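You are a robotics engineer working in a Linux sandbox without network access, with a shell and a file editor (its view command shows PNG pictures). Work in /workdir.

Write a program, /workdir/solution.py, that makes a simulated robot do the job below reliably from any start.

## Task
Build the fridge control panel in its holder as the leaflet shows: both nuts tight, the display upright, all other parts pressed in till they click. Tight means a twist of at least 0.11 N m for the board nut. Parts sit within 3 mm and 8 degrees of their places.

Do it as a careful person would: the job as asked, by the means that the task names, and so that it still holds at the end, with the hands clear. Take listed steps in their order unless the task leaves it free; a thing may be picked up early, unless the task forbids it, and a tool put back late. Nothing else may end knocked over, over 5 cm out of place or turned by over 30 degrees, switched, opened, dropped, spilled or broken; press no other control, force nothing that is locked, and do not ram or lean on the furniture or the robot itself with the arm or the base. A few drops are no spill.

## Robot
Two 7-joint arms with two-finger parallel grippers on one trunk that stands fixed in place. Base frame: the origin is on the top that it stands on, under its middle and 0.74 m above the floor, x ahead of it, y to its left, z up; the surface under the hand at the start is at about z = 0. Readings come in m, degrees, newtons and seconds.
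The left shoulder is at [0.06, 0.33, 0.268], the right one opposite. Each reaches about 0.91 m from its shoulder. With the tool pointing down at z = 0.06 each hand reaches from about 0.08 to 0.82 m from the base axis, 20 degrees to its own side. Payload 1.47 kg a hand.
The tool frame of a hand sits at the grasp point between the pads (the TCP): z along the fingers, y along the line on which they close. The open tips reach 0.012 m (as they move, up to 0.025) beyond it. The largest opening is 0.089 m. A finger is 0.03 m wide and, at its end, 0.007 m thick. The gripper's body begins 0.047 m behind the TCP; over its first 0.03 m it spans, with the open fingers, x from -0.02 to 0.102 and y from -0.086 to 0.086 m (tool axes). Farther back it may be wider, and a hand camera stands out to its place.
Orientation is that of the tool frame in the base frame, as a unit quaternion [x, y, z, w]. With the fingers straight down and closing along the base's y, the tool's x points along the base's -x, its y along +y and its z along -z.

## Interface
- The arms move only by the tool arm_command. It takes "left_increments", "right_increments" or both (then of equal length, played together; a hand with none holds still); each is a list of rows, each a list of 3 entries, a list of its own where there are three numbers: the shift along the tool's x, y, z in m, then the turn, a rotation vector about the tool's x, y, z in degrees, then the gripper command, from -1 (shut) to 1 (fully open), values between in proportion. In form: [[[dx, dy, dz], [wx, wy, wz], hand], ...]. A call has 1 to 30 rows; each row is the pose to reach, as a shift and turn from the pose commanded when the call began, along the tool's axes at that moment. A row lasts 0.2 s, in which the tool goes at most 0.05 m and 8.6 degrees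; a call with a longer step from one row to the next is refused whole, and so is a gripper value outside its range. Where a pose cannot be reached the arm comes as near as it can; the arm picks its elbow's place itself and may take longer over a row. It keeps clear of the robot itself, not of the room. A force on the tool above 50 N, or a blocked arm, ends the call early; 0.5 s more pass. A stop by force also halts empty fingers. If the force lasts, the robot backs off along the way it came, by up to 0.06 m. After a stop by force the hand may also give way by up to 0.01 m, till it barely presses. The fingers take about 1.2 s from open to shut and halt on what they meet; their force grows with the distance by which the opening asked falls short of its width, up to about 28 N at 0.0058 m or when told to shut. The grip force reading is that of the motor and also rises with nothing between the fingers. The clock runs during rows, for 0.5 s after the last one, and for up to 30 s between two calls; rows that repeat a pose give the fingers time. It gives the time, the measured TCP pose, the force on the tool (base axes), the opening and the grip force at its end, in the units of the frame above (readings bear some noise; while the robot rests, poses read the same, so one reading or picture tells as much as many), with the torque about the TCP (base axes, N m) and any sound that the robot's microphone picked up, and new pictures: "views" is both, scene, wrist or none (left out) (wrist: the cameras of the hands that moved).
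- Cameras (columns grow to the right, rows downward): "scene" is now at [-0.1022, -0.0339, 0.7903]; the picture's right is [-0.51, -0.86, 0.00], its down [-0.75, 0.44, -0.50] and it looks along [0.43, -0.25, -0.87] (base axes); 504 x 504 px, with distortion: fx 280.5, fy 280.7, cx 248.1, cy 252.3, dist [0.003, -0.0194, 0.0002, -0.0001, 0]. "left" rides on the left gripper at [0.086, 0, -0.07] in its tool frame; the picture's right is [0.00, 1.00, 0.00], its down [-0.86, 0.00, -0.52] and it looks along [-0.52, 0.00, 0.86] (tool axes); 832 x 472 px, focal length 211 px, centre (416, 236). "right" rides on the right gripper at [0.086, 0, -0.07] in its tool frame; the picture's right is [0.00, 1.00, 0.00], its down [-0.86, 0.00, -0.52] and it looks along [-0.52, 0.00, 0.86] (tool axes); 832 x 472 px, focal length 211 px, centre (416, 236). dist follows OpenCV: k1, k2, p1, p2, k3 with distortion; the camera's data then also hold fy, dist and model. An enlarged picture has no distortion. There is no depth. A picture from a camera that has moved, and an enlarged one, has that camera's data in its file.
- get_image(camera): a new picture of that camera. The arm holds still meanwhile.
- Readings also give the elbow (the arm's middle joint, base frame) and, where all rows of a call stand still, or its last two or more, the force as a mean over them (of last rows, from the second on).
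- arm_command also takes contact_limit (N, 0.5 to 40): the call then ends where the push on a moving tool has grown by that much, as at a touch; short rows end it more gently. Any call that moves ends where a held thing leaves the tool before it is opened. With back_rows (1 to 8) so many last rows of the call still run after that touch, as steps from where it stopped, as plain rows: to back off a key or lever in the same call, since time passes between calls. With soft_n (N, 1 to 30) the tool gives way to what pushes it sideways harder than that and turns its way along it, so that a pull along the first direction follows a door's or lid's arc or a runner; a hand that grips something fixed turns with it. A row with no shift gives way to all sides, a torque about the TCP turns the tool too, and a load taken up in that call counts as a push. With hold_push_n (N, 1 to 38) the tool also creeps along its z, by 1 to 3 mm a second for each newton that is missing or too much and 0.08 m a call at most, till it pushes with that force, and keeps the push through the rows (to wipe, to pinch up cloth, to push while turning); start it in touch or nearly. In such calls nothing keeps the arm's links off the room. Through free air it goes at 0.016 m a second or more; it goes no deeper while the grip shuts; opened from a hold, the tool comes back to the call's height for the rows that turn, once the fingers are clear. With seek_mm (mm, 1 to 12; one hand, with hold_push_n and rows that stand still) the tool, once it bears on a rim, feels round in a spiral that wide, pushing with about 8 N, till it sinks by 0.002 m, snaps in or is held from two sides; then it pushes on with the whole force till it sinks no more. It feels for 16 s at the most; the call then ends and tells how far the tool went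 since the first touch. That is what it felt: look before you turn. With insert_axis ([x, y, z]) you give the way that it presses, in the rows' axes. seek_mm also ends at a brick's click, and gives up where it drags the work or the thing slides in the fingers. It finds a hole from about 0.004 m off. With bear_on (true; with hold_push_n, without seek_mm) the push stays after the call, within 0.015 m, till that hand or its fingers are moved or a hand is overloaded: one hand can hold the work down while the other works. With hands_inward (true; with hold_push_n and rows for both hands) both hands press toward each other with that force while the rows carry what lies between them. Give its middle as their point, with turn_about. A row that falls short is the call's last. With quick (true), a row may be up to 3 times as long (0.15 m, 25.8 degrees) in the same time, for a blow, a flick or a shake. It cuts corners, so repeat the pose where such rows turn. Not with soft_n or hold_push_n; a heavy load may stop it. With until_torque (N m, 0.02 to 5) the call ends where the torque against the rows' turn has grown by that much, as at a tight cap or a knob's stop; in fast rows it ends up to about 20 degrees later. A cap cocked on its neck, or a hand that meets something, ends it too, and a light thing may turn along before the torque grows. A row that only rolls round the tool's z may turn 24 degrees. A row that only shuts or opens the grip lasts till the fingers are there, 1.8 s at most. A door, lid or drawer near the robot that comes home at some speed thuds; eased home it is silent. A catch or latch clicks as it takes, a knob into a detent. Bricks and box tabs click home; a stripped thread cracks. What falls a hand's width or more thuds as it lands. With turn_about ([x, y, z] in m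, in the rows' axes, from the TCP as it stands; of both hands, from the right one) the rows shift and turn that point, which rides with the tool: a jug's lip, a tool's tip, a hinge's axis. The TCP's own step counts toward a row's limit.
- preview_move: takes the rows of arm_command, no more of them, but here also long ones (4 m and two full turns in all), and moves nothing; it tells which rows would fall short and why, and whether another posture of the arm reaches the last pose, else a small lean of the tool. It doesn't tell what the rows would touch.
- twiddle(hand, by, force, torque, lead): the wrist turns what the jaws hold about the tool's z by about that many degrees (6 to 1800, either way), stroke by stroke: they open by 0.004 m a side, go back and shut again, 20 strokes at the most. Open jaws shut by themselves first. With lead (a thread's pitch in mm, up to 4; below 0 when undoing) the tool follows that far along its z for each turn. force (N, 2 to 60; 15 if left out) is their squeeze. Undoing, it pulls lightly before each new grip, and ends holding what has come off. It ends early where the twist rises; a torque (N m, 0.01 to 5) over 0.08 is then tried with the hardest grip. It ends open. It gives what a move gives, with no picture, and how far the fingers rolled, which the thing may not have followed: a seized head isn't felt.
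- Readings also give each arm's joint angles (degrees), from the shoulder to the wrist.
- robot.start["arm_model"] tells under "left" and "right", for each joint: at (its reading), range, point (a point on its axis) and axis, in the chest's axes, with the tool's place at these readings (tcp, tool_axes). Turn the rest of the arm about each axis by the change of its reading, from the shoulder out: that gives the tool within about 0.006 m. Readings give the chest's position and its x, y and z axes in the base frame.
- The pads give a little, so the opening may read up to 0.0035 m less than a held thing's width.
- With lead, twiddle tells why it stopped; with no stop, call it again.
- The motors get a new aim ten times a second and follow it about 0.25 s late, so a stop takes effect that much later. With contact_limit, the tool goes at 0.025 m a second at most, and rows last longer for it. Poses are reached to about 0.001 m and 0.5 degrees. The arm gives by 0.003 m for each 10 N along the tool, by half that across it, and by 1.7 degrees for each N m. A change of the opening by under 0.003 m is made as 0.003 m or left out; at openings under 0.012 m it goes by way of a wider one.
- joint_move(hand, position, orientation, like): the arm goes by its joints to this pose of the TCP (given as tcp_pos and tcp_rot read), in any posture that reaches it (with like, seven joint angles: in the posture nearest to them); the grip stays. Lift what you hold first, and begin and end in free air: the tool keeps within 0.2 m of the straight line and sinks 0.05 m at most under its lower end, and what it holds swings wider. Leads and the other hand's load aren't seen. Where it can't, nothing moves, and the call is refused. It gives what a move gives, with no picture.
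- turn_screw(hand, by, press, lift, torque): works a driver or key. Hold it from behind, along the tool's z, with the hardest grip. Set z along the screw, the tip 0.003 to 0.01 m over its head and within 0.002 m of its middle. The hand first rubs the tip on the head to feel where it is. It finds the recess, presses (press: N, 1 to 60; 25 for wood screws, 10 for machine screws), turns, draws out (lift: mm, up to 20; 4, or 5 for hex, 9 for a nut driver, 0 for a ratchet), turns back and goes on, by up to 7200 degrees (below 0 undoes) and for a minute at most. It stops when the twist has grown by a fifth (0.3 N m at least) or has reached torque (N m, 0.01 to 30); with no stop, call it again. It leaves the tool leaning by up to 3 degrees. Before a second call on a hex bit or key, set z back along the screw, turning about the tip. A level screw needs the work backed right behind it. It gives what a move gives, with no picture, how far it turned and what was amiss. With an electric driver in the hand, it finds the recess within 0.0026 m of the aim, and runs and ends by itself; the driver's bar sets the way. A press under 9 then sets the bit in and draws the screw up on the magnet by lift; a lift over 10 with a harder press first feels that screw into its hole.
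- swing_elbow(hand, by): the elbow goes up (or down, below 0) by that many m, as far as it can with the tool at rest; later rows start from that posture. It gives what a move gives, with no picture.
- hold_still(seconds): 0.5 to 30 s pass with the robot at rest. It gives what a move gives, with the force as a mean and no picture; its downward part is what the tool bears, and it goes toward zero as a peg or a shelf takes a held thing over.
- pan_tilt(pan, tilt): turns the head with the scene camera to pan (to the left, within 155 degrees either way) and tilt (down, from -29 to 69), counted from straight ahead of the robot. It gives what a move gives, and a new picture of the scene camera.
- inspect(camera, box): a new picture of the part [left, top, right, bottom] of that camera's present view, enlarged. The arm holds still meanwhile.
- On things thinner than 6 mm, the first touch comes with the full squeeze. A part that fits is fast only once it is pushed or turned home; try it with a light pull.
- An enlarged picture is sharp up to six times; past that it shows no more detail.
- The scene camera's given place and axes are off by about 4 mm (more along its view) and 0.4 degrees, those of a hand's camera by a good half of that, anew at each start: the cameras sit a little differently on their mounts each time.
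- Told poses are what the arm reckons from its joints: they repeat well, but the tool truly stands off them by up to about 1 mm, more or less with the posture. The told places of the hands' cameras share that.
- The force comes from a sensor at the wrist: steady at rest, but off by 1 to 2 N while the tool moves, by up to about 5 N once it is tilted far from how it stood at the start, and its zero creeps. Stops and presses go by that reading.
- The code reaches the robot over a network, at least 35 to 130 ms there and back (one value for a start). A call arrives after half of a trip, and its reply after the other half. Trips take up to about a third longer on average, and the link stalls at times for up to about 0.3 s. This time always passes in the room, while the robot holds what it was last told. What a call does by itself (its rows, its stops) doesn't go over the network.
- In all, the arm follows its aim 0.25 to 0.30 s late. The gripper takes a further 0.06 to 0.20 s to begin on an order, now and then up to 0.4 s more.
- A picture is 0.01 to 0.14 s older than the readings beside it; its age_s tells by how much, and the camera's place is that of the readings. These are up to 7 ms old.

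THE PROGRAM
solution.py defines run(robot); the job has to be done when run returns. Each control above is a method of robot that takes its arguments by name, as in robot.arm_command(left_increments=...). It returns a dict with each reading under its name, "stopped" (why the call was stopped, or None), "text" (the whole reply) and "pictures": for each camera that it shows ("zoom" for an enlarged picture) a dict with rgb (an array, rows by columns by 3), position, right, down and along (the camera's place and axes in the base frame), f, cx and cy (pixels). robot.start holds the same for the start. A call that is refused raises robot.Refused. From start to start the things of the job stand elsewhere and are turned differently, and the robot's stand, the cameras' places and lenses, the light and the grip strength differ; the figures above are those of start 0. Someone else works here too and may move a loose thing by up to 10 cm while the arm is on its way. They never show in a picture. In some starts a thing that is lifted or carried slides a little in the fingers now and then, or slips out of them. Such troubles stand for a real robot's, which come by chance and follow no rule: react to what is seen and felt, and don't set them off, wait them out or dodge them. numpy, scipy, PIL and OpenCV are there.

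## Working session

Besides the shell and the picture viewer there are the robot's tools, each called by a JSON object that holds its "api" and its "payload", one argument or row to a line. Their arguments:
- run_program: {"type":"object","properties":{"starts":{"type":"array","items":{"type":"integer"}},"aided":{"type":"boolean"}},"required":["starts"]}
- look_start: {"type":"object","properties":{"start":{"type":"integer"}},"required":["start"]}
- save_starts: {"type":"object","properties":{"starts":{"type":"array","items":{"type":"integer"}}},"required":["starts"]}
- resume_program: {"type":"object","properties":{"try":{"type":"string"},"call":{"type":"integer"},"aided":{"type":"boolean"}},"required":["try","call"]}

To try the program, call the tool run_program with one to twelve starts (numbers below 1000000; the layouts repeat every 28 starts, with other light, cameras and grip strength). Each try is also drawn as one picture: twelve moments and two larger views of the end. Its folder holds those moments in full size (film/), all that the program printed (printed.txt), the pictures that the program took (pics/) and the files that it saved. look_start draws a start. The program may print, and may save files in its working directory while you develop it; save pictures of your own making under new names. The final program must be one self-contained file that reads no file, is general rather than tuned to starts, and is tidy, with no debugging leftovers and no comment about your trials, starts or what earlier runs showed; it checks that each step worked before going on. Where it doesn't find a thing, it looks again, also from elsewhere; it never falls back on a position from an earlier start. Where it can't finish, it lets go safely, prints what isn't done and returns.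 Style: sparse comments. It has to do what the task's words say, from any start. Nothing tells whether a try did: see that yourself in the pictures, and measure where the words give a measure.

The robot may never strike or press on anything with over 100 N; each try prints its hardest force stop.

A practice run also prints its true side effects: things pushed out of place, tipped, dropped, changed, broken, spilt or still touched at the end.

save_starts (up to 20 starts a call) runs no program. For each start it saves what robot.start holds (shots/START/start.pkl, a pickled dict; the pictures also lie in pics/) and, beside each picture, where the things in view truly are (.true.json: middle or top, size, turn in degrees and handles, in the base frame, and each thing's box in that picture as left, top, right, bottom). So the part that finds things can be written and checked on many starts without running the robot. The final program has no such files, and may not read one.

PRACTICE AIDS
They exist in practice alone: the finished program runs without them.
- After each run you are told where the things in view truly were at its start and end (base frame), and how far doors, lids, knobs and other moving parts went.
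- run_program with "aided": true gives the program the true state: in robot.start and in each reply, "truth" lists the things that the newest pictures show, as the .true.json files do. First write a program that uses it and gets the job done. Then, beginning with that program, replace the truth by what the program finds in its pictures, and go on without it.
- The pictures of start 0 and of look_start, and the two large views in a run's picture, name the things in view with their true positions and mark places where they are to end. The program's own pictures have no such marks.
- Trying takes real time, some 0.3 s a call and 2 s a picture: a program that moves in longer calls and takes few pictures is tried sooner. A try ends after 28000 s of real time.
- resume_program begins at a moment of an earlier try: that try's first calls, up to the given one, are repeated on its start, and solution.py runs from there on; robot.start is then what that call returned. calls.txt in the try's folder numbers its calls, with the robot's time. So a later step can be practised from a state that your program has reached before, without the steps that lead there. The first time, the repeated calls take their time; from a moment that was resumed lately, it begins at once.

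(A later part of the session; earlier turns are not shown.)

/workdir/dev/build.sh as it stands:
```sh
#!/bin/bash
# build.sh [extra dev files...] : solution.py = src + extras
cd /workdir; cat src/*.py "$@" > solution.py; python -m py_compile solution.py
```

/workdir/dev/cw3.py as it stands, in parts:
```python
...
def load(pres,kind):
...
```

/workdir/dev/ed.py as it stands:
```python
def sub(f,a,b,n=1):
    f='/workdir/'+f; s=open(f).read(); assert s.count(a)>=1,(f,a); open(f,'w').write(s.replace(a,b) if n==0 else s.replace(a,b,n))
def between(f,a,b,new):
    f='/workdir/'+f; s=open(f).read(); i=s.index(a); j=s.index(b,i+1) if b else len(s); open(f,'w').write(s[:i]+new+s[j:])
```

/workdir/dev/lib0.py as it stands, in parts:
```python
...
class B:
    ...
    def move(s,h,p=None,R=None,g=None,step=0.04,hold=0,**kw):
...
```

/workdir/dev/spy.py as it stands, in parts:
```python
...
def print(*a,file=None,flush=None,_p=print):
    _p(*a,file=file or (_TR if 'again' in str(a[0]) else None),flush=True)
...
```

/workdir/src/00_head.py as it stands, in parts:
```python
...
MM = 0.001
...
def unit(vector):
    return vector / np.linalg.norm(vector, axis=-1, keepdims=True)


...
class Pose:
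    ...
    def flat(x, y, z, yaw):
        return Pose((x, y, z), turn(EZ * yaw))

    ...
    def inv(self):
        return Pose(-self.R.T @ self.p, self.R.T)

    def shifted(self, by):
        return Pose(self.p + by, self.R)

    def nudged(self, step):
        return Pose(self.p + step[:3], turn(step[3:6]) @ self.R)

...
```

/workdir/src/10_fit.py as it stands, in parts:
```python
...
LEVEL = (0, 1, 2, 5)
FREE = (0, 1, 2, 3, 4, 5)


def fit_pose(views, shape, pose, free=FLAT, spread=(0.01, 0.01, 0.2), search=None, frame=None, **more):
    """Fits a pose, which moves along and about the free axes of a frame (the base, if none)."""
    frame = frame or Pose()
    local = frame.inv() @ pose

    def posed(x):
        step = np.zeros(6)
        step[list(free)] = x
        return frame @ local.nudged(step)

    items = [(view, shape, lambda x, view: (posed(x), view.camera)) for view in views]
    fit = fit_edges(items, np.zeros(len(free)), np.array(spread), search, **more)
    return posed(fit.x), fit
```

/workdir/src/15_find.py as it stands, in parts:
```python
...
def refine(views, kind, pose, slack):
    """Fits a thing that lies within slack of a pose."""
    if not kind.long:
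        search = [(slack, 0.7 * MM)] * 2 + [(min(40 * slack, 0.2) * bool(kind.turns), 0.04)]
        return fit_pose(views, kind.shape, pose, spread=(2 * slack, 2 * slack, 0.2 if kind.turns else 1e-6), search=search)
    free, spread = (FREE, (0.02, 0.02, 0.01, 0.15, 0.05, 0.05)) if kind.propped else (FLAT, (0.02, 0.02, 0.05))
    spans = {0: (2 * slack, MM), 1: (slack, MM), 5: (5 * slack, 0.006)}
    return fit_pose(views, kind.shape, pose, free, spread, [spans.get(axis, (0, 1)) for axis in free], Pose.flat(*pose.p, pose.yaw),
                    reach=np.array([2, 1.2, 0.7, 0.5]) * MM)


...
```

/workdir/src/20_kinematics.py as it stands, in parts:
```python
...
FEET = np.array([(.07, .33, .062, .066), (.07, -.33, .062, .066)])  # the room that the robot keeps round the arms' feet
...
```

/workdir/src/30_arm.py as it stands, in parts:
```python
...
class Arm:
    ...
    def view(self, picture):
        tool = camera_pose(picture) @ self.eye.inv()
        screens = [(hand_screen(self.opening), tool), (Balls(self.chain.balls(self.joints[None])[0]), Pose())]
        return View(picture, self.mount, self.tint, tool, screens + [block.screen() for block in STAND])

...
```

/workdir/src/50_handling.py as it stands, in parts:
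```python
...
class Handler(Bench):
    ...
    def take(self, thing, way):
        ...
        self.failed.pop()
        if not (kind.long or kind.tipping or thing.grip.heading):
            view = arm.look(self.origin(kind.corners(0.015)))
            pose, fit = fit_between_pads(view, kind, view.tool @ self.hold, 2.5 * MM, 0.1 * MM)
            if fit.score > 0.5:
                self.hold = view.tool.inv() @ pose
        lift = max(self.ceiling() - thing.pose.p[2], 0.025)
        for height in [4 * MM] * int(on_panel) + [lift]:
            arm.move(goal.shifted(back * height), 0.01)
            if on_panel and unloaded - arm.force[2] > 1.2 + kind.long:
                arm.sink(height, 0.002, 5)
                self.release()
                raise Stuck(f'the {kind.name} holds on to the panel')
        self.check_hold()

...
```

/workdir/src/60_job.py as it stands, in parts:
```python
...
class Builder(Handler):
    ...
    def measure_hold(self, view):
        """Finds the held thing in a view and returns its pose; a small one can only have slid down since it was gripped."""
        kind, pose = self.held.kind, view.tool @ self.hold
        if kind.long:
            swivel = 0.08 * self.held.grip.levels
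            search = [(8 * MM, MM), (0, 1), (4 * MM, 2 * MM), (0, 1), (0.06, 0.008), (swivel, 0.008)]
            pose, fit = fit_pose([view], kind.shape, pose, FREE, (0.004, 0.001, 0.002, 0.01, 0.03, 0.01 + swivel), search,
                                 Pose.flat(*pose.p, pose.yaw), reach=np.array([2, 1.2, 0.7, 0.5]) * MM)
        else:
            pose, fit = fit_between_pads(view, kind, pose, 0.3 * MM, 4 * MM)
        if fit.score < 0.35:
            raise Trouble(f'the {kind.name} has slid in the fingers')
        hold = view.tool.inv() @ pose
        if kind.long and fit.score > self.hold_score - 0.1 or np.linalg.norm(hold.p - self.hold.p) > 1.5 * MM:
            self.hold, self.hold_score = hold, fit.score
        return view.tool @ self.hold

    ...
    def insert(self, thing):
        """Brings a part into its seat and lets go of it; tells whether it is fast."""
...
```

View /tmp/s.png

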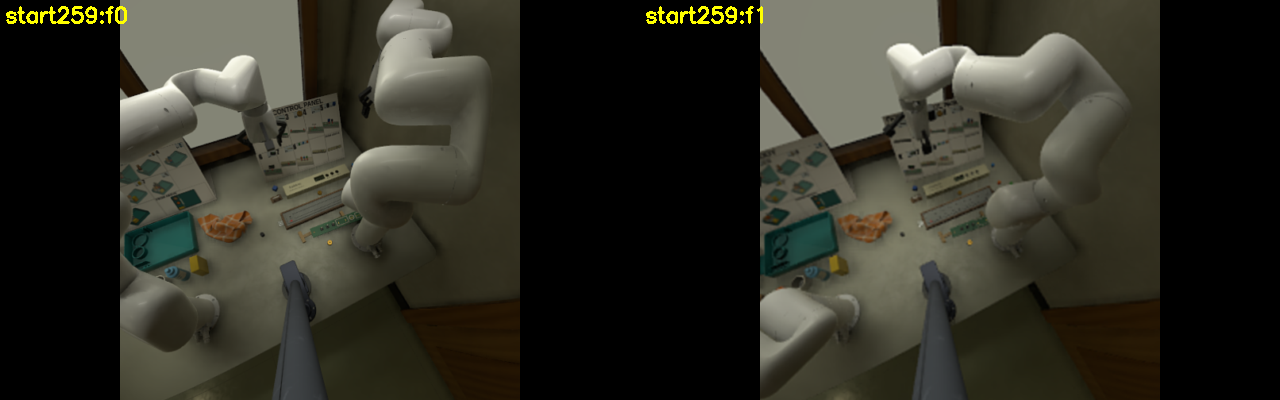

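```bash
cd /workdir && sed -n 1,125p src/25_space.py; python - <<'E'
import json,glob,numpy as np
out=[]
for s in range(28):
    T={}
    for f in glob.glob(f'shots/{s}/pics/*.true.json'):
        j=json.load(open(f)); j=j if isinstance(j,list) else j.get('things',j)
        for t in j: T[t['name']]=t
    b=T.get('circuit board')
    if not b: out.append(f'{s}:?'); continue
    c=np.array(b['centre'][:2]); a=np.radians(b['yaw']); R=np.array([[np.cos(a),-np.sin(a)],[np.sin(a),np.cos(a)]])
    l=(np.array([.06,-.33])-c)@R; out.append(f"{s}:{np.linalg.norm(np.maximum(abs(l)-[.15,.021],0))*1e3:.0f}")
print(*out)
E
```

```text
@dataclass
class Block:
    """A box to keep clear of."""
    pose: Pose
    half: np.ndarray

    @staticmethod
    def between(low, high, frame=Pose()):
        return Block(frame @ Pose(np.add(low, high) / 2), np.subtract(high, low) / 2)

    def balls(self, radius):
        counts = np.ceil(self.half / radius).astype(int)
        axes = [np.linspace(-1, 1, n + (n > 1)) * max(h - radius, 0) for h, n in zip(self.half, counts)]
        centres = self.pose(list(itertools.product(*axes)))
        return np.c_[centres, np.full(len(centres), radius)]

    def screen(self):
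        length, width, height = self.half / MM
        return Shape().solid(rectangle(0, 0, 2 * length, 2 * width), -height, height), self.pose


STAND = [  # the camera's pole, its foot and the plate that juts out from it
    Block.between((-0.15, -0.04, 0), (0.01, 0.04, 0.9)), Block.between((-0.05, -0.045, 0), (0.043, 0.045, 0.085)),
    Block.between((0, -0.027, 0.085), (0.075, 0.027, 0.11))]


def block_gaps(balls, blocks):
    """For each ball, its gap to the nearest block."""
    flat = balls.reshape(-1, 4)
    low, high = flat[:, :3].min(0), flat[:, :3].max(0)
    gaps = np.full(len(flat), 0.2)
    for block in blocks:
        extent = np.abs(block.pose.R) @ block.half + 0.12
        if (block.pose.p + extent > low).all() and (block.pose.p - extent < high).all():
            beyond = np.abs((flat[:, :3] - block.pose.p) @ block.pose.R) - block.half
            outside = np.maximum(beyond, 0)
            distance = np.sqrt(np.einsum('ij,ij->i', outside, outside))
            inside = distance == 0
            distance[inside] = beyond[inside].max(1)
            gaps = np.minimum(gaps, distance - flat[:, 3])
    return gaps.reshape(balls.shape[:-1])


def ball_gaps(a, b):
    products = a[..., :3] @ np.swapaxes(b[..., :3], -1, -2)
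    squares = (a[..., :3] ** 2).sum(-1)[..., None] + (b[..., :3] ** 2).sum(-1)[..., None, :] - 2 * products
    return (np.sqrt(np.maximum(squares, 0)) - a[..., 3:] - b[..., None, :, 3]).min((-1, -2))


class Space:
    """The free space of one arm with a given hand opening and load."""
    WEIGHTS = np.array([1, 1, 0.8, 0.8, 0.5, 0.5, 0.2])

    def __init__(self, chain, room, things, other, opening, load=None, air=0.0):
        self.chain, self.room, self.things, self.other, self.air = chain, room, things, other, air
        self.hand = hand_balls(opening) if load is None else np.vstack([hand_balls(opening), load])
        self.barred = []  # postures on ways that the robot has refused, and how far to keep from them
        self.margin = np.where(np.arange(len(self.hand)) < BODY, 0.006, 0.0025)

    def hand_at(self, position, rotation):
        centres = np.einsum('kij,nj->kni', rotation, self.hand[:, :3]) + position[:, None]
        return np.concatenate([centres, np.broadcast_to(self.hand[:, 3:], (*centres.shape[:2], 1))], 2)

    def hand_clearance(self, position, rotation):
        hand = self.hand_at(position, rotation)
        return (block_gaps(hand, self.room + self.things) - self.margin).min(1) - self.air

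    def arm_clearance(self, q):
        arm, hand, link = self.chain.balls(q), self.hand_at(*self.chain.tcp(q)), self.chain.link
        body = hand[:, :BODY]
        return np.min([block_gaps(arm[:, link >= 2], self.room).min(1) - 0.014 - 0.008 * np.minimum(q[:, 2] ** 2, 3),
                       ball_gaps(np.concatenate([arm, body], 1), self.other) - 0.022,
                       ball_gaps(hand, self.other) - 0.004 - self.air,
                       ball_gaps(hand, arm[:, link <= 3]) - 0.004 - self.air,
                       ball_gaps(body, arm[:, link <= 3]) - 0.022,
                       ball_gaps(hand, FEET) - 0.004,
                       ball_gaps(body, FEET) - 0.02,
                       ball_gaps(arm[:, link >= 5], arm[:, link <= 2]) - 0.022,
                       ball_gaps(arm[:, link == 4], arm[:, link <= 1]) - 0.008,
                       ball_gaps(body, arm[:, link == 4]) - 0.008], 0)

    def clearance(self, q):
        gaps = [0.1 * (self.distance(q, posture) - radius) for posture, radius in self.barred]
        return np.min([self.arm_clearance(q), self.hand_clearance(*self.chain.tcp(q)), *gaps], 0)

    def strain(self, q):
        """How awkward postures are: near things, near joint limits, or with the elbow far out."""
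        slack = np.minimum(q - self.chain.limits[0], self.chain.limits[1] - q)
        return ((np.maximum(0.03 - self.arm_clearance(q), 0) / 0.02) ** 2
                + (np.maximum(0.3 - slack, 0) ** 2).sum(1) * 6 + 0.1 * np.sin(q[:, 4]) ** 2 + 0.08 * q[:, 2] ** 2)

    def eased(self, q, position, rotation, steps=(0.12,)):
        """Postures for the tool poses near q, with the elbow swung to where it has more room."""
        q, miss, free = self.chain.reach(q, position, rotation)
        for step in steps:
            tries = np.clip(q + np.array([0, step, -step])[:, None, None] * free, *self.chain.limits).reshape(-1, 7)
            tries, miss, free = self.chain.reach(tries, np.tile(position, (3, 1)), np.tile(rotation, (3, 1, 1)), 2)
            best = (self.strain(tries) + 2000 * miss).reshape(3, -1).argmin(0) * len(q) + np.arange(len(q))
            q, miss, free = tries[best], miss[best], free[best]
        return q, miss < 0.3 * MM

    def postures(self, poses, near):
        """Sound postures for the tool poses, and the index of the pose that each one reaches."""
        chain, none = self.chain, (np.zeros((0, 7)), np.zeros(0, int))
        position, rotation = np.array([pose.p for pose in poses]), np.array([pose.R for pose in poses])
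        index = np.flatnonzero(self.hand_clearance(position, rotation) > 0) if poses else []
        if not len(index):
            return none
        seeds = [(out, lean, -out, 2.3, roll, pitch, 0)
                 for out, lean in ((0, 0), (-1, 0.4), (1, 0.4), (-1, -0.5), (1, -0.5))
                 for roll, pitch in ((0, 0.7), (2.6, -0.5), (-2.6, -0.5))]
        q, index = np.tile(np.vstack([seeds, near]), (len(index), 1)), np.repeat(index, len(seeds) + 1)
        position, rotation = position[index], rotation[index]
        offset = position - chain.shoulder
        q[:, 0] += np.arctan2(offset[:, 1], offset[:, 0]) * chain.axes[0, 2]
        q[len(seeds)::len(seeds) + 1] = near
        for rounds in (0, 3, 3):
            q = chain.reach(q, position, rotation, rounds)[0]
            left = chain.tcp(q)[1].transpose(0, 2, 1) @ rotation
            roll = np.arctan2(left[:, 1, 0] - left[:, 0, 1], left[:, 0, 0] + left[:, 1, 1])
            q[:, 6] = np.clip(wrap(q[:, 6] + roll * np.sign(chain.axes[6] @ chain.tool.R[:, 2])), *chain.limits[:, 6])
        q, miss, _ = chain.reach(q, position, rotation, 6)
        near_enough = miss < 0.01
0:147 1:155 2:147 3:140 4:132 5:194 6:118 7:74 8:141 9:256 10:137 11:117 12:75 13:102 14:98 15:112 16:193 17:142 18:141 19:148 20:150 21:147 22:126 23:153 24:202 25:103 26:84 27:186
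```

```bash
cd /workdir && grep -n -B1 -A3 "^FEET" src/*.py; sed -n 125,200p src/25_space.py; for d in runs/03[1235]*; do s=${d##*start}; if [ $((s%28)) = 7 -o $((s%28)) = 12 -o $((s%28)) = 26 ]; then python - $d <<'E'
import sys,pickle,re
d=sys.argv[1]; L=pickle.load(open(d+'/log.pkl','rb'))
for l in open(d+'/trace.txt'):
    if 'take == board' in l:
        k=int(l.split()[0]); r=L[k][2]; print(d[5:],int(d.split('start')[1])%28,l.split()[6:9],r['right_contact_force'],r['right_moment'],[round(a-b,3) for a,b in zip(r['right_tcp_pos'],L[k-1][2]['right_tcp_pos'])]); break
E
fi; done
```

```text
src/20_kinematics.py-16-BODY = len(HAND_BALLS) + 6
src/20_kinematics.py:17:FEET = np.array([(.07, .33, .062, .066), (.07, -.33, .062, .066)])  # the room that the robot keeps round the arms' feet
src/20_kinematics.py-18-
src/20_kinematics.py-19-
src/20_kinematics.py-20-def tip_depth(opening):
        near_enough = miss < 0.01
        if not near_enough.any():
            return none
        q, reached = self.eased(q[near_enough], position[near_enough], rotation[near_enough], (0.3, 0.3, 0.15))
        sound = reached & (self.clearance(q) > 0)
        return q[sound], index[near_enough][sound]

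    def can_roll(self, q, angle):
        """Whether the wrist can roll both ways by an angle."""
        free = np.abs(q[:, 6]) + angle < self.chain.limits[1, 6]
        for share in (-1, -0.6, 0.6, 1):
            free &= self.clearance(q + np.eye(7)[6] * angle * share) > 0
        return free

    def approaches(self, poses, height, near, roll=0.0):
        """Postures from which the hand can sink by height onto tool poses, their strain, and the poses' indices."""
        q, index = self.postures(poses, near)
        if not len(q):
            return q, np.zeros(0), index
        strain, sound = self.strain(q), self.can_roll(q, roll)
        position, rotation = self.chain.tcp(q)
        for share in (1 / 3, 2 / 3, 1):
            before = q
            q, miss, _ = self.chain.reach(q, position + retreat(position, rotation) * height * share, rotation)
            sound &= (miss < 0.3 * MM) & (self.clearance(q) > 0) & (np.abs(q - before)[:, :3].max(1) < 2.5 * height)
        return q[sound], np.maximum(strain, self.strain(q))[sound], index[sound]

    def distance(self, a, b):
        return np.linalg.norm((a - b) * self.WEIGHTS, axis=-1)

    def passable(self, a, b, least=0.0):
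        count = int(self.distance(a, b) / 0.025) + 2
        q = a + np.linspace(0, 1, count + 1)[1:, None] * (b - a)
        return all(self.clearance(part).min() >= least for part in (q[::-6], q))

    def waypoints(self, start, goal):
        """Postures with the hand on and above the straight line between two postures."""
        share, rise = (v.reshape(-1, 1) for v in np.meshgrid(np.linspace(0, 1, 5), (0, 0.02, 0.06, 0.14)))
        ends = self.chain.tcp(np.array([start, goal]))[0]
        q = start + share * (goal - start)
        q, reached = self.eased(q, ends[0] + share * (ends[1] - ends[0]) + rise * EZ, self.chain.tcp(q)[1], (0.2, 0.1))
        return q[reached & (self.clearance(q) > 0)]

    def route(self, start, goal, generator):
        """Postures from start to goal with free straight joint moves between them, or None."""
        least = min(0.0, self.clearance(np.array([start, goal])).min() - 0.5 * MM)
        if self.passable(start, goal, least):
            return [goal]
        nodes = np.vstack([start, goal, self.waypoints(start, goal)])
        blocked, free = {(0, 1)}, set()
        for scatter in (0, 0.1, 0.2, 0.35, 0.5, 0.8):
            share = np.clip(generator.uniform(-0.2, 1.2, (200, 1)), 0, 1)
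            fresh = start + share * (goal - start) + generator.normal(0, scatter, (200, 7))
            fresh = np.clip(fresh, *self.chain.limits)
            nodes = np.vstack([nodes, fresh[self.clearance(fresh) > 0.008][:60 if scatter else 0]])
            lengths = self.distance(nodes[:, None], nodes) + 0.15
            for _ in range(40):
                for i, j in blocked:
                    lengths[i, j] = lengths[j, i] = 0
                before = dijkstra(lengths ** 1.3, indices=1, return_predecessors=True)[1]
                if before[0] < 0:
                    break
                path = [0]
                while path[-1] != 1:
                    path.append(before[path[-1]])
                for edge in zip(path, path[1:]):
                    if edge not in free and not self.passable(*nodes[list(edge)], least if min(edge) < 2 else 0.0):
                        blocked.add(edge)
                        break
                    free.add(edge)
                else:
                    return list(nodes[path[1:]])
        return None
031_start110 26 ['g78,0,13', 'o12.0', 'lean41'] [0.3, 0.2, -0.9] [0.01, 0.03, -0.04] [0.0, -0.001, 0.042]
031_start91 7 ['g78,0,13', 'o12.2', 'lean28'] [0.3, -0.4, -0.6] [0.19, 0.02, 0.03] [-0.001, 0.0, 0.037]
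032_start124 12 ['g-62,0,13', 'o26.0', 'lean0'] [1.7, 1.1, -1.3] [0.01, -0.09, 0.14] [0.0, 0.0, 0.039]
033_start203 7 ['g78,0,13', 'o12.0', 'lean28'] [0.3, 0.0, -1.0] [0.08, 0.01, -0.01] [0.0, 0.001, 0.039]
033_start222 26 ['g78,0,13', 'o12.0', 'lean42'] [0.2, -0.4, -0.5] [0.13, 0.06, 0.03] [0.001, -0.001, 0.044]
035_start231 7 ['g12@65,0,13', 'o12.5', 'lean2'] [4.4, -0.7, -3.1] [0.39, -0.26, 0.55] [0.001, 0.001, 0.038]
035_start250 26 ['g5@65,0,13', 'o5.3', 'lean1'] [2.4, -0.6, -1.2] [-0.05, 0.0, 0.2] [-0.002, -0.0, 0.036]
035_start259 7 ['g12@65,0,13', 'o12.4', 'lean3'] [3.1, 0.6, -2.1] [0.22, -0.16, 0.35] [0.002, 0.001, 0.038]
035_start278 26 ['g5@65,0,13', 'o5.2', 'lean0'] [0.0, -0.1, -0.8] [0.04, 0.0, 0.0] [-0.003, -0.002, 0.034]
```

```bash
cd /workdir && python - <<'E'
import sys; sys.path.insert(0,'dev')
from ed import sub,between
sub('src/10_fit.py','''    """Fits a pose, which moves along and about the free axes of a frame (the base, if none)."""
    frame = frame or Pose()
''','''    """Fits a pose, which moves along and about the free axes of a frame (if none, the base's axes through the pose)."""
    frame = frame or Pose(pose.p)
''')
sub('src/10_fit.py',"return frame @ local.nudged(step)","return frame @ Pose().nudged(step) @ local")
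sub('src/60_job.py','''            swivel = 0.08 * self.held.grip.levels
            search = [(8 * MM, MM), (0, 1), (4 * MM, 2 * MM), (0, 1), (0.06, 0.008), (swivel, 0.008)]
            pose, fit = fit_pose([view], kind.shape, pose, FREE, (0.004, 0.001, 0.002, 0.01, 0.03, 0.01 + swivel), search,
                                 Pose.flat(*pose.p, pose.yaw), reach=np.array([2, 1.2, 0.7, 0.5]) * MM)
''','''            swivel, pivot = 0.08 * grip.levels, Pose.flat(*pose((grip.along * MM, 0, grip.tip * MM)), pose.yaw)
            search = [(8 * MM, MM), (0, 1), (4 * MM, 2 * MM), (0, 1), (0.1, 0.008), (swivel, 0.008)]
            spread = (0.004, 0.001, 0.002, 0.01, 0.05, 0.01 + swivel)
            pose, fit = fit_pose([view], kind.shape, pose, FREE, spread, search, pivot, reach=LONG_REACH)
''')
sub('src/60_job.py',"kind, pose = self.held.kind, view.tool @ self.hold\n        if kind.long:","kind, grip, pose = self.held.kind, self.held.grip, view.tool @ self.hold\n        if kind.long:")
sub('src/15_find.py','''    return fit_pose(views, kind.shape, pose, free, spread, [spans.get(axis, (0, 1)) for axis in free], Pose.flat(*pose.p, pose.yaw),
                    reach=np.array([2, 1.2, 0.7, 0.5]) * MM)
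''','''    search = [spans.get(axis, (0, 1)) for axis in free]
    return fit_pose(views, kind.shape, pose, free, spread, search, Pose.flat(*pose.p, pose.yaw), reach=LONG_REACH)
''')
sub('src/10_fit.py',"FREE = (0, 1, 2, 3, 4, 5)\n","FREE = (0, 1, 2, 3, 4, 5)\nLONG_REACH = np.array([2, 1.2, 0.7, 0.5]) * MM\n")
sub('src/50_handling.py','''@dataclass
class Way:''','''def swerve(thing):
    """The sideways shift that takes a rising thing past the bulge of the right arm's foot."""
    foot, half = FEET[1, :3], np.array(thing.kind.size) * MM / 2
    away = (thing.pose(np.clip(thing.pose.inv()(foot), -half, half)) - foot) * [1, 1, 0]
    return unit(away) * max(0.08 - np.linalg.norm(away), 0)


@dataclass
class Way:''')
sub('src/50_handling.py',"arm.move(goal.shifted(back * height), 0.01)","arm.move(goal.shifted(back * height + swerve(thing)), 0.01)")
E
grep -n "fit_pose(" src/*.py | cut -c1-170; cat dev/smoke.py | head -30; sed -n 1,40p src/20_kinematics.py
```

```text
src/10_fit.py:310:def fit_pose(views, shape, pose, free=FLAT, spread=(0.01, 0.01, 0.2), search=None, frame=None, **more):
src/15_find.py:28:    fits = [fit_pose(views, LEAFLET, Pose.flat(holder.p[0] + x, holder.p[1] + y, 0, -np.pi / 2), spread=(0.05, 0.1, 0.2),
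src/15_find.py:93:        return fit_pose(views, kind.shape, pose, spread=(2 * slack, 2 * slack, 0.2 if kind.turns else 1e-6), search=search)
src/15_find.py:97:    return fit_pose(views, kind.shape, pose, free, spread, search, Pose.flat(*pose.p, pose.yaw), reach=LONG_REACH)
src/15_find.py:103:    return fit_pose([view], kind.shape, pose, LEVEL, (along, 0.5 * MM, down, 0.01 if kind.turns else 1e-6), search,
src/15_find.py:145:            pose, fit = fit_pose(views, kind.shape, pose, LEVEL, (0.003, 0.003, 0.003, 0.05 if kind.turns else 1e-6))
src/60_job.py:57:        pose, fit = fit_pose([view], shape, plate, LEVEL, (0.003, 0.003, 0.001, 0.01),
src/60_job.py:71:            pose, fit = fit_pose([view], kind.shape, pose, FREE, spread, search, pivot, reach=LONG_REACH)
src/60_job.py:82:        pose, fit = fit_pose([view], base.kind.shape, base.pose, FLAT, (0.003, 0.003, 0.005), [(3 * MM, 0.6 * MM)] * 2 + [(0, 1)])
src/60_job.py:98:            pose, fit = fit_pose([view], seat.pin[0], expected, (0, 1), (0.001, 0.001), [(1.6 * MM, 0.4 * MM)] * 2,
# offline smoke test: ideal kinematic robot, vision replaced by identity fits; exercises the control flow
from p1 import *
import p1, common
G=common.__dict__
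def mock(s):
    B=world(s); L=B.link; st={'snap':0}
    def put(arm,q):
        p,Rm=(v[0] for v in arm.chain.tcp(q[None])); L.readings.update({arm.side+'_tcp_pos':p,arm.side+'_tcp_rot':Rotation.from_matrix(Rm).as_quat(),arm.side+'_joint angles':np.degrees(q)})
    def call(name,**k):
        if name=='arm_command':
            arm=B.left if 'left_increments' in k else B.right; rows=k[arm.side+'_increments']; t=arm.tool; q=arm.joints[None]
            for sh,dg,g in rows:
                e=t@Pose(sh,turn(np.radians(dg))); q=arm.chain.reach(q,e.p[None],e.R[None])[0]
            put(arm,q[0]); o=(g+1)/2*FULL_OPENING; L.readings[arm.side+'_opening']=o if o>0 else st.get('w',0)
            if 'hold_push_n' in k: L.sounds.append('snap')
            return {'stopped':'torque' if 'until_torque' in k else None}
        raise SystemError(name)
    L.call=call
    class V:
        def __init__(v,arm): v.tool=arm.tool
        def __iter__(v): return iter(())
        def behind(v,x): return v
    for a in (B.left,B.right): a.look=lambda pts,a=a:V(a)
    G['fit_pose']=lambda views,shape,pose,*a,**k:(pose,Fit(np.zeros(3),.9,1,[],[]))
    G['find']=lambda views,forms,low,high,level=0:([(t.kind,t.pose) for t in B.things if t.kind in forms and t.strayed][0],.9)
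    G['find_near']=lambda views,forms,near,*a:([t.kind for t in B.things if t.pose is near][0],near)
    for a in (B.left,B.right):
        def sink(depth,step=.002,limit=4,a=a,orig=a.sink):
            who=sys._getframe(1).f_code.co_name; short={'touch':.0045}.get(who,0)
            return orig(depth-short,step,limit)+short


# ---------------------------------------------------------------- the arms' reach and their clearance

ARM_BALLS = np.array([  # link, centre from the shoulder with all joints at zero, radius
    (0, 0, 0, -.262, .063), (0, 0, 0, -.23, .06), (0, 0, 0, -.185, .056), (0, 0, 0, -.13, .052), (1, 0, 0, -.07, .052), (1, 0, 0, 0, .058),
    (1, 0, .04, 0, .055), (2, 0, .09, 0, .052), (2, 0, .1, .06, .042), (2, 0, .09, .12, .048), (2, 0, .04, .125, .052),
    (2, 0, 0, .135, .055), (2, 0, 0, .185, .048), (3, 0, 0, .235, .048), (3, 0, 0, .293, .05),
    (3, .0525, 0, .293, .053), (3, .0525, -.04, .293, .05), (4, .0525, -.068, .293, .052), (4, .02, -.072, .345, .046),
    (4, -.025, -.068, .4, .052), (4, -.025, -.035, .405, .05), (4, -.025, 0, .405, .053), (4, -.025, 0, .46, .043),
    (5, -.025, 0, .51, .043), (5, -.025, -.02, .555, .043), (5, -.025, -.05, .595, .037), (5, -.025, -.05, .6355, .045),
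    (6, -.025, 0, .6355, .045), (6, -.065, 0, .6355, .046), (6, -.101, 0, .635, .046), (6, -.101, 0, .67, .043)])
HAND_BALLS = np.array([  # in the tool frame
    (0, 0, -.17, .052), (0, 0, -.13, .042), (0, .018, -.095, .036), (0, -.018, -.095, .036), (0, .027, -.065, .024),
    (0, -.027, -.065, .024), (0, 0, -.065, .024), (-.043, 0, -.099, .027), (.091, 0, -.082, .021), (.06, 0, -.102, .012)])
BODY = len(HAND_BALLS) + 6
FEET = np.array([(.07, .33, .062, .066), (.07, -.33, .062, .066)])  # the room that the robot keeps round the arms' feet


def tip_depth(opening):
    """How far the finger tips reach beyond the TCP."""
    return np.sqrt(0.055 ** 2 - ((opening - 0.018) / 2) ** 2) - 0.0299


def hand_balls(opening):
    """The hand's body, which makes up the first BODY balls, and its fingers."""
    knuckle = [(0, .011, -.046, .013), (0, .022, -.057, .013), (0, .03, -.068, .013)]
    finger = [(x, .0035, -z, .0035) for x in (-.0115, -.0033, .005, .0132) for z in (.0035, .009)]
    finger += [(x, .0055, -z, .0055) for x in (-.0095, .001, .0112) for z in (.016, .024, .032)]
    parts = [np.array(part) + [0, opening / 2, tip_depth(opening), 0] for part in (knuckle, finger)]
    return np.vstack([HAND_BALLS] + [part * [1, side, 1, 1] for part in parts for side in (1, -1)])


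def retreat(position, rotation):
    """The way back from tool poses for each unit of height: straight up, but along the fingers by the foot of an arm."""
    near = np.linalg.norm(position[..., None, :2] - FEET[:, :2], axis=-1).min(-1, keepdims=True) < 0.13
    return EZ - near * rotation[..., 2] * [1, 1, 0]


def tool_down(yaw, lean=(0, 0)):
```

```bash
cd /workdir && python - <<'E'
import sys; sys.path.insert(0,'dev')
from ed import sub,between
sub('src/50_handling.py',"arm.move(goal.shifted(back * height + swerve(thing)), 0.01)","arm.move(goal.shifted((back + swerve(thing) / lift) * height), 0.01)")
E
bash dev/build.sh; awk '{n=length($0); if(n>120) a++; if(n>130) b++; if (n>125) c++} END{print a,c,b}' solution.py; awk 'length($0)>125{print FILENAME":"FNR": "length($0)": "$0}' src/*.py; python -m pyflakes solution.py 2>&1 | head; python -m pycodestyle --max-line-length=140 solution.py 2>&1 | head
```

```text
53 19 7
src/12_shapes.py:3: 131: # ---------------------------------------------------------------- the things of the job (mm; x along the panel, z = 0 at the foot)
src/12_shapes.py:16: 126:     finger.prism(rectangle(0, 4.43, 30.9, 4.76), 2.8, 40.9, -BRIGHT).prism(rectangle(0, 10.35, 14.5, 7.05), 11.7, 34, -BRIGHT)
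src/14_kinds.py:108: 130:     turns, tipping = (kind.turns and max(kind.turns, 2), (0, height - 5.5)) if count == 2 else (1, (5.5 - length / 2, height / 2))
src/14_kinds.py:110: 128:                 turns, [Grip(width, 0, height / 2 - 3.5), Grip(length, 0, height / 2 - 3.5, 90)], tipping=Grip(width, *tipping))
src/14_kinds.py:123: 136: FUSE_REST = Kind('fuse rest', fuse_rest_shape(), (50, 30, 14), coloured(50, 20, 0.07, 0.18), 2, boxes=((0, 50, 30, 3), (0, 32, 22, 14)))
src/14_kinds.py:137: 132: NUT_PAIR = Shape(1.0).add(NUT.shape, Pose((STUDS[0] * MM, 0, 28.5 * MM))).add(NUT.shape, Pose((STUDS[1] * MM, 0, 28.5 * MM))).done()
src/15_find.py:117: 126:     """The kind, pose and fit of the best of the guesses, each of which is a kind and a pose; a near tie goes to the first."""
src/20_kinematics.py:6: 139:     (0, 0, 0, -.262, .063), (0, 0, 0, -.23, .06), (0, 0, 0, -.185, .056), (0, 0, 0, -.13, .052), (1, 0, 0, -.07, .052), (1, 0, 0, 0, .058),
src/35_pilot.py:65: 131:         return Space(arm.chain, self.room, blocks, self.other(arm).balls(), arm.opening if opening is None else opening, load, air)
src/40_bench.py:17: 127:         self.holder, self.board, self.cover, self.fuse_rest, self.fuse, self.display, self.relay, self.buzzer = self.things = [
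src/40_bench.py:72: 127:         poses = [Pose((x, self.wall + y, z), tool_down(np.radians(heading), (lean, 0))) for x, y, z, heading, lean in LOOKOUTS]
src/40_bench.py:86: 140:         screens += [(Shape().solid(circle(0, 0, 140, 12), -1, 20), Pose(arm.chain.shoulder * [1, 1, 0])) for arm in (self.left, self.right)]
src/40_bench.py:204: 130:             if len(chosen) < count and gaps[index] > 0.012 and all(np.linalg.norm(spots[index] - spot) > 0.05 for spot in chosen):
src/50_handling.py:60: 130:         return [rest] if thing is self.fuse and rest.pose and np.linalg.norm(source.p - rest.pose(FUSE_IN_REST.p)) < 0.007 else []
src/50_handling.py:119: 128:         order = [i for i in index[np.argsort(cost)][np.sort(cost) < cost.min(initial=9) + 0.7] if not self.has_failed(tools[i])]
src/60_job.py:82: 130:         pose, fit = fit_pose([view], base.kind.shape, base.pose, FLAT, (0.003, 0.003, 0.005), [(3 * MM, 0.6 * MM)] * 2 + [(0, 1)])
src/60_job.py:117: 130:             if arm.tool.p[2] - home > entered and count % 4 == 0 and thing in (self.buzzer, self.relay, self.display, *self.caps):
src/60_job.py:141: 127:         """Takes the shut fingers to above a part in its seat; returns the tool pose at which they touch it when it is home."""
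src/60_job.py:189: 133:         arm.command([(0 * EZ, 0 * EZ, NUT_OPENING), *((-down, -EZ * angle, NUT_OPENING) for angle in back), (-down, -EZ * SWEEP, 0)])
python3.13: No module named pyflakes
python3.13: No module named pycodestyle
```

```bash
cd /workdir && awk 'length($0)>120 && length($0)<=125{print substr(FILENAME,5,2)":"FNR": "$0}' src/*.py; sed -n 40,95p src/20_kinematics.py; for f in src/*.py; do echo $f $(head -3 $f | grep -c '^$') $(tail -3 $f | grep -c '^$'); done
```

```text
10:80:         self.solids += [(normals @ pose.R.T, offsets + normals @ pose.R.T @ pose.p) for normals, offsets in other.solids]
10:194:         along = unit(view.project(pose(self.points + 0.2 * MM * shape.tangents[self.index]), camera) - self.origin + 1e-9)
12:42:     return Shape(2.5).socket(rectangle(0, 0, 328.1, 63.8), rectangle(0, 0, 341.4, 76.9), 0, 19.2).add(plate_shape()).done()
12:90:     return Shape(1.0).prism(circle(0, 0, 20.1), 0, 11, YELLOW, bevel=0.45).patch(circle(0, 0, 4.9, 12), 11, -BRIGHT).done()
14:94:         return Shape().solid(rectangle(0, 0, self.size[0] + 2 * more, self.size[1] + 2 * more), -1, self.size[2] + more / 2)
14:109:     return Kind(kind.name, Shape(kind.shape.spacing).add(kind.shape, frame).done(), (length, width, height), kind.likeness,
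14:130:         for name, colour, likeness in (('orange', ORANGE, coloured(52, 11, 0.25)), ('blue', BLUE, coloured(-117, 9, 0.2)),
15:28:     fits = [fit_pose(views, LEAFLET, Pose.flat(holder.p[0] + x, holder.p[1] + y, 0, -np.pi / 2), spread=(0.05, 0.1, 0.2),
15:64:     scores = np.array([cv2.filter2D(fused, -1, stencil(kind, yaw, cell), borderType=cv2.BORDER_CONSTANT) for yaw in yaws])
15:86:     return posed(minimize(mismatch, simplex[0], method='Nelder-Mead', options={'initial_simplex': simplex, 'xatol': 0.03}).x)
15:93:         return fit_pose(views, kind.shape, pose, spread=(2 * slack, 2 * slack, 0.2 if kind.turns else 1e-6), search=search)
15:120:     merits += [0.04 * (kind is fits[0][0]) + 0.04 * (abs(wrap(pose.yaw - fits[0][1].yaw)) < 0.3) for kind, pose, _ in fits]
15:140:                for patch, strength in candidates(views, forms[0], near.p - radius, near.p + radius, level) if bears(patch.p)]
15:166:         cells = np.clip(np.rint((points[..., :2] - self.low) / self.CELL).astype(int), 0, np.subtract(self.gaps.shape, 1))
20:15:     (0, -.027, -.065, .024), (0, 0, -.065, .024), (-.043, 0, -.099, .027), (.091, 0, -.082, .021), (.06, 0, -.102, .012)])
20:35:     """The way back from tool poses for each unit of height: straight up, but along the fingers by the foot of an arm."""
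20:93:             step = (rates @ np.linalg.solve(rates.transpose(0, 2, 1) @ rates + 2e-5 * np.eye(6), miss[..., None]))[..., 0]
30:85:             view = self.look(self.tool([(x, y, z) for x, z in ((-0.016, 0.03), (0.016, -0.015)) for y in (-0.06, 0.06)]))
35:39:         return [upright, lying, inverted] if upright is DISPLAY else [inverted if self.kind is inverted else upright, lying]
35:68:         """Goes through postures, in short strides where the robot refuses a long one; tells whether the way stayed free."""
35:105:         self.travel(arm, space, postures[np.argsort(space.strain(postures) + 0.5 * space.distance(postures, arm.joints))])
40:34:         self.room = [Block.between((-1, -2, -1), (2, 2, -0.002)), Block.between((-2, -3, -1), (2, self.wall, 2)), *STAND]
40:154:         found = find_near(self.screened(views, 1, bases), thing.forms, near, radius, lambda foot: self.bears(thing, foot))
40:174:                 fresh = [view.behind(dismissed + [(self.clutter, Pose())] * (len(views) < 7 and not long)) for view in views]
40:189:         near = [thing for thing in self.known(skip) if thing.kind.long or np.linalg.norm(thing.pose.p - points[0]) < 0.2]
40:199:         radius, stretch = (np.linalg.norm((spots - arm.chain.shoulder)[:, :2], axis=1) for arm in (self.right, self.active))
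50:34:     """A way to take a thing: the postures above it and above its target, and the grasp after a turn that keeps its look."""
50:64:         return self.space(self.active, [thing] + self.rest_of(thing) + (self.panel if foot > 0.015 else []), thing.opening)
50:67:         """Postures above tool poses at which the thing's foot is at the given height, their cost and the poses' indices."""
50:75:         gaps = block_gaps(balls, [block for other in self.known([thing] + self.rest_of(thing)) for block in other.blocks()])
50:192:         postures, cost, index = self.over(thing, [target @ self.hold.inv() for target in targets], targets[0].p[2], near)
60:42:                       **{cap: Seat(self.cover, along, 28, 1, 6, (STEM, 32, 0.6)) for cap, along in zip(self.caps, KEYS)}}
60:65:         """Finds the held thing in a view and returns its pose; a small one can only have slid down since it was gripped."""
60:186:         """Takes a new grip of a nut and turns it up to a tool pose; tells whether the twist rose by torque before that."""
def tool_down(yaw, lean=(0, 0)):
    """Fingers down and closing along the heading yaw + 90 degrees; the camera lies toward yaw.

    lean: by how much the wrist leans toward the base's x and y, in radians.
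    """
    return turn([-lean[1], lean[0], 0]) @ turn(EZ * yaw) @ np.diag([1.0, -1, -1])


class Chain:
    """Kinematics of one arm, for many postures at once."""

    def __init__(self, start, side):
        model = start['arm_model'][side]
        chest = Pose(start['chest position'], np.array(start['chest axes']).T)
        self.points, self.axes = chest(model['point']), unit(np.array(model['axis']) @ chest.R.T)
        self.tool = chest @ Pose(model['tcp'], Rotation.from_matrix(np.array(model['tool_axes']).T).as_matrix())
        self.limits = np.radians(model['range']).T + [[0.04], [-0.04]]
        self.limits[1, 3] += 0.03
        self.zero = np.radians(model['at'])
        R, p = (v[0] for v in self.links(np.zeros((1, 7))))
        self.shoulder = self.points[1]
        self.link = ARM_BALLS[:, 0].astype(int)
        self.centres = np.einsum('nji,nj->ni', R[self.link], self.shoulder + ARM_BALLS[:, 1:4] - p[self.link])

    def links(self, q):
        turns = turn(((q - self.zero)[..., None] * self.axes).reshape(-1, 3)).reshape(len(q), 7, 3, 3)
        R, p = np.empty((len(q), 8, 3, 3)), np.zeros((len(q), 8, 3))
        R[:, 0] = np.eye(3)
        for j, point in enumerate(self.points):
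            R[:, j + 1] = R[:, j] @ turns[:, j]
            p[:, j + 1] = p[:, j] + R[:, j] @ point - R[:, j + 1] @ point
        return R, p

    def tcp(self, q):
        R, p = self.links(q)
        return R[:, 7] @ self.tool.p + p[:, 7], R[:, 7] @ self.tool.R

    def balls(self, q):
        R, p = self.links(q)
        centres = np.einsum('knij,nj->kni', R[:, self.link], self.centres) + p[:, self.link]
        return np.concatenate([centres, np.broadcast_to(ARM_BALLS[:, 4:], (len(q), len(self.link), 1))], 2)

    def reach(self, q, position, rotation, rounds=4):
        """Postures near q for the tool poses, what they miss by, and the way in which the elbow is free."""
        for count in range(rounds + 1):
            R, p = self.links(q)
            tcp = R[:, 7] @ self.tool.p + p[:, 7]
            miss = np.c_[position - tcp, 0.3 * turn_vector(rotation @ (R[:, 7] @ self.tool.R).transpose(0, 2, 1))]
            axes = np.einsum('knij,nj->kni', R[:, :7], self.axes)
            points = np.einsum('knij,nj->kni', R[:, :7], self.points) + p[:, :7]
            rates = np.concatenate([np.cross(axes, tcp[:, None] - points), 0.3 * axes], 2)
            if count == rounds:
                return q, np.linalg.norm(miss, axis=1), np.linalg.svd(rates)[0][:, :, 6]
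            step = (rates @ np.linalg.solve(rates.transpose(0, 2, 1) @ rates + 2e-5 * np.eye(6), miss[..., None]))[..., 0]
            q = np.clip(q + step * 0.5 / np.maximum(np.abs(step).max(1, keepdims=True), 0.5), *self.limits)
src/00_head.py 0 2
src/10_fit.py 1 2
src/12_shapes.py 2 0
src/14_kinds.py 2 0
src/15_find.py 2 1
src/20_kinematics.py 2 0
src/25_space.py 2 0
src/30_arm.py 2 0
src/35_pilot.py 2 0
src/40_bench.py 2 0
src/50_handling.py 2 0
src/60_job.py 2 0
```

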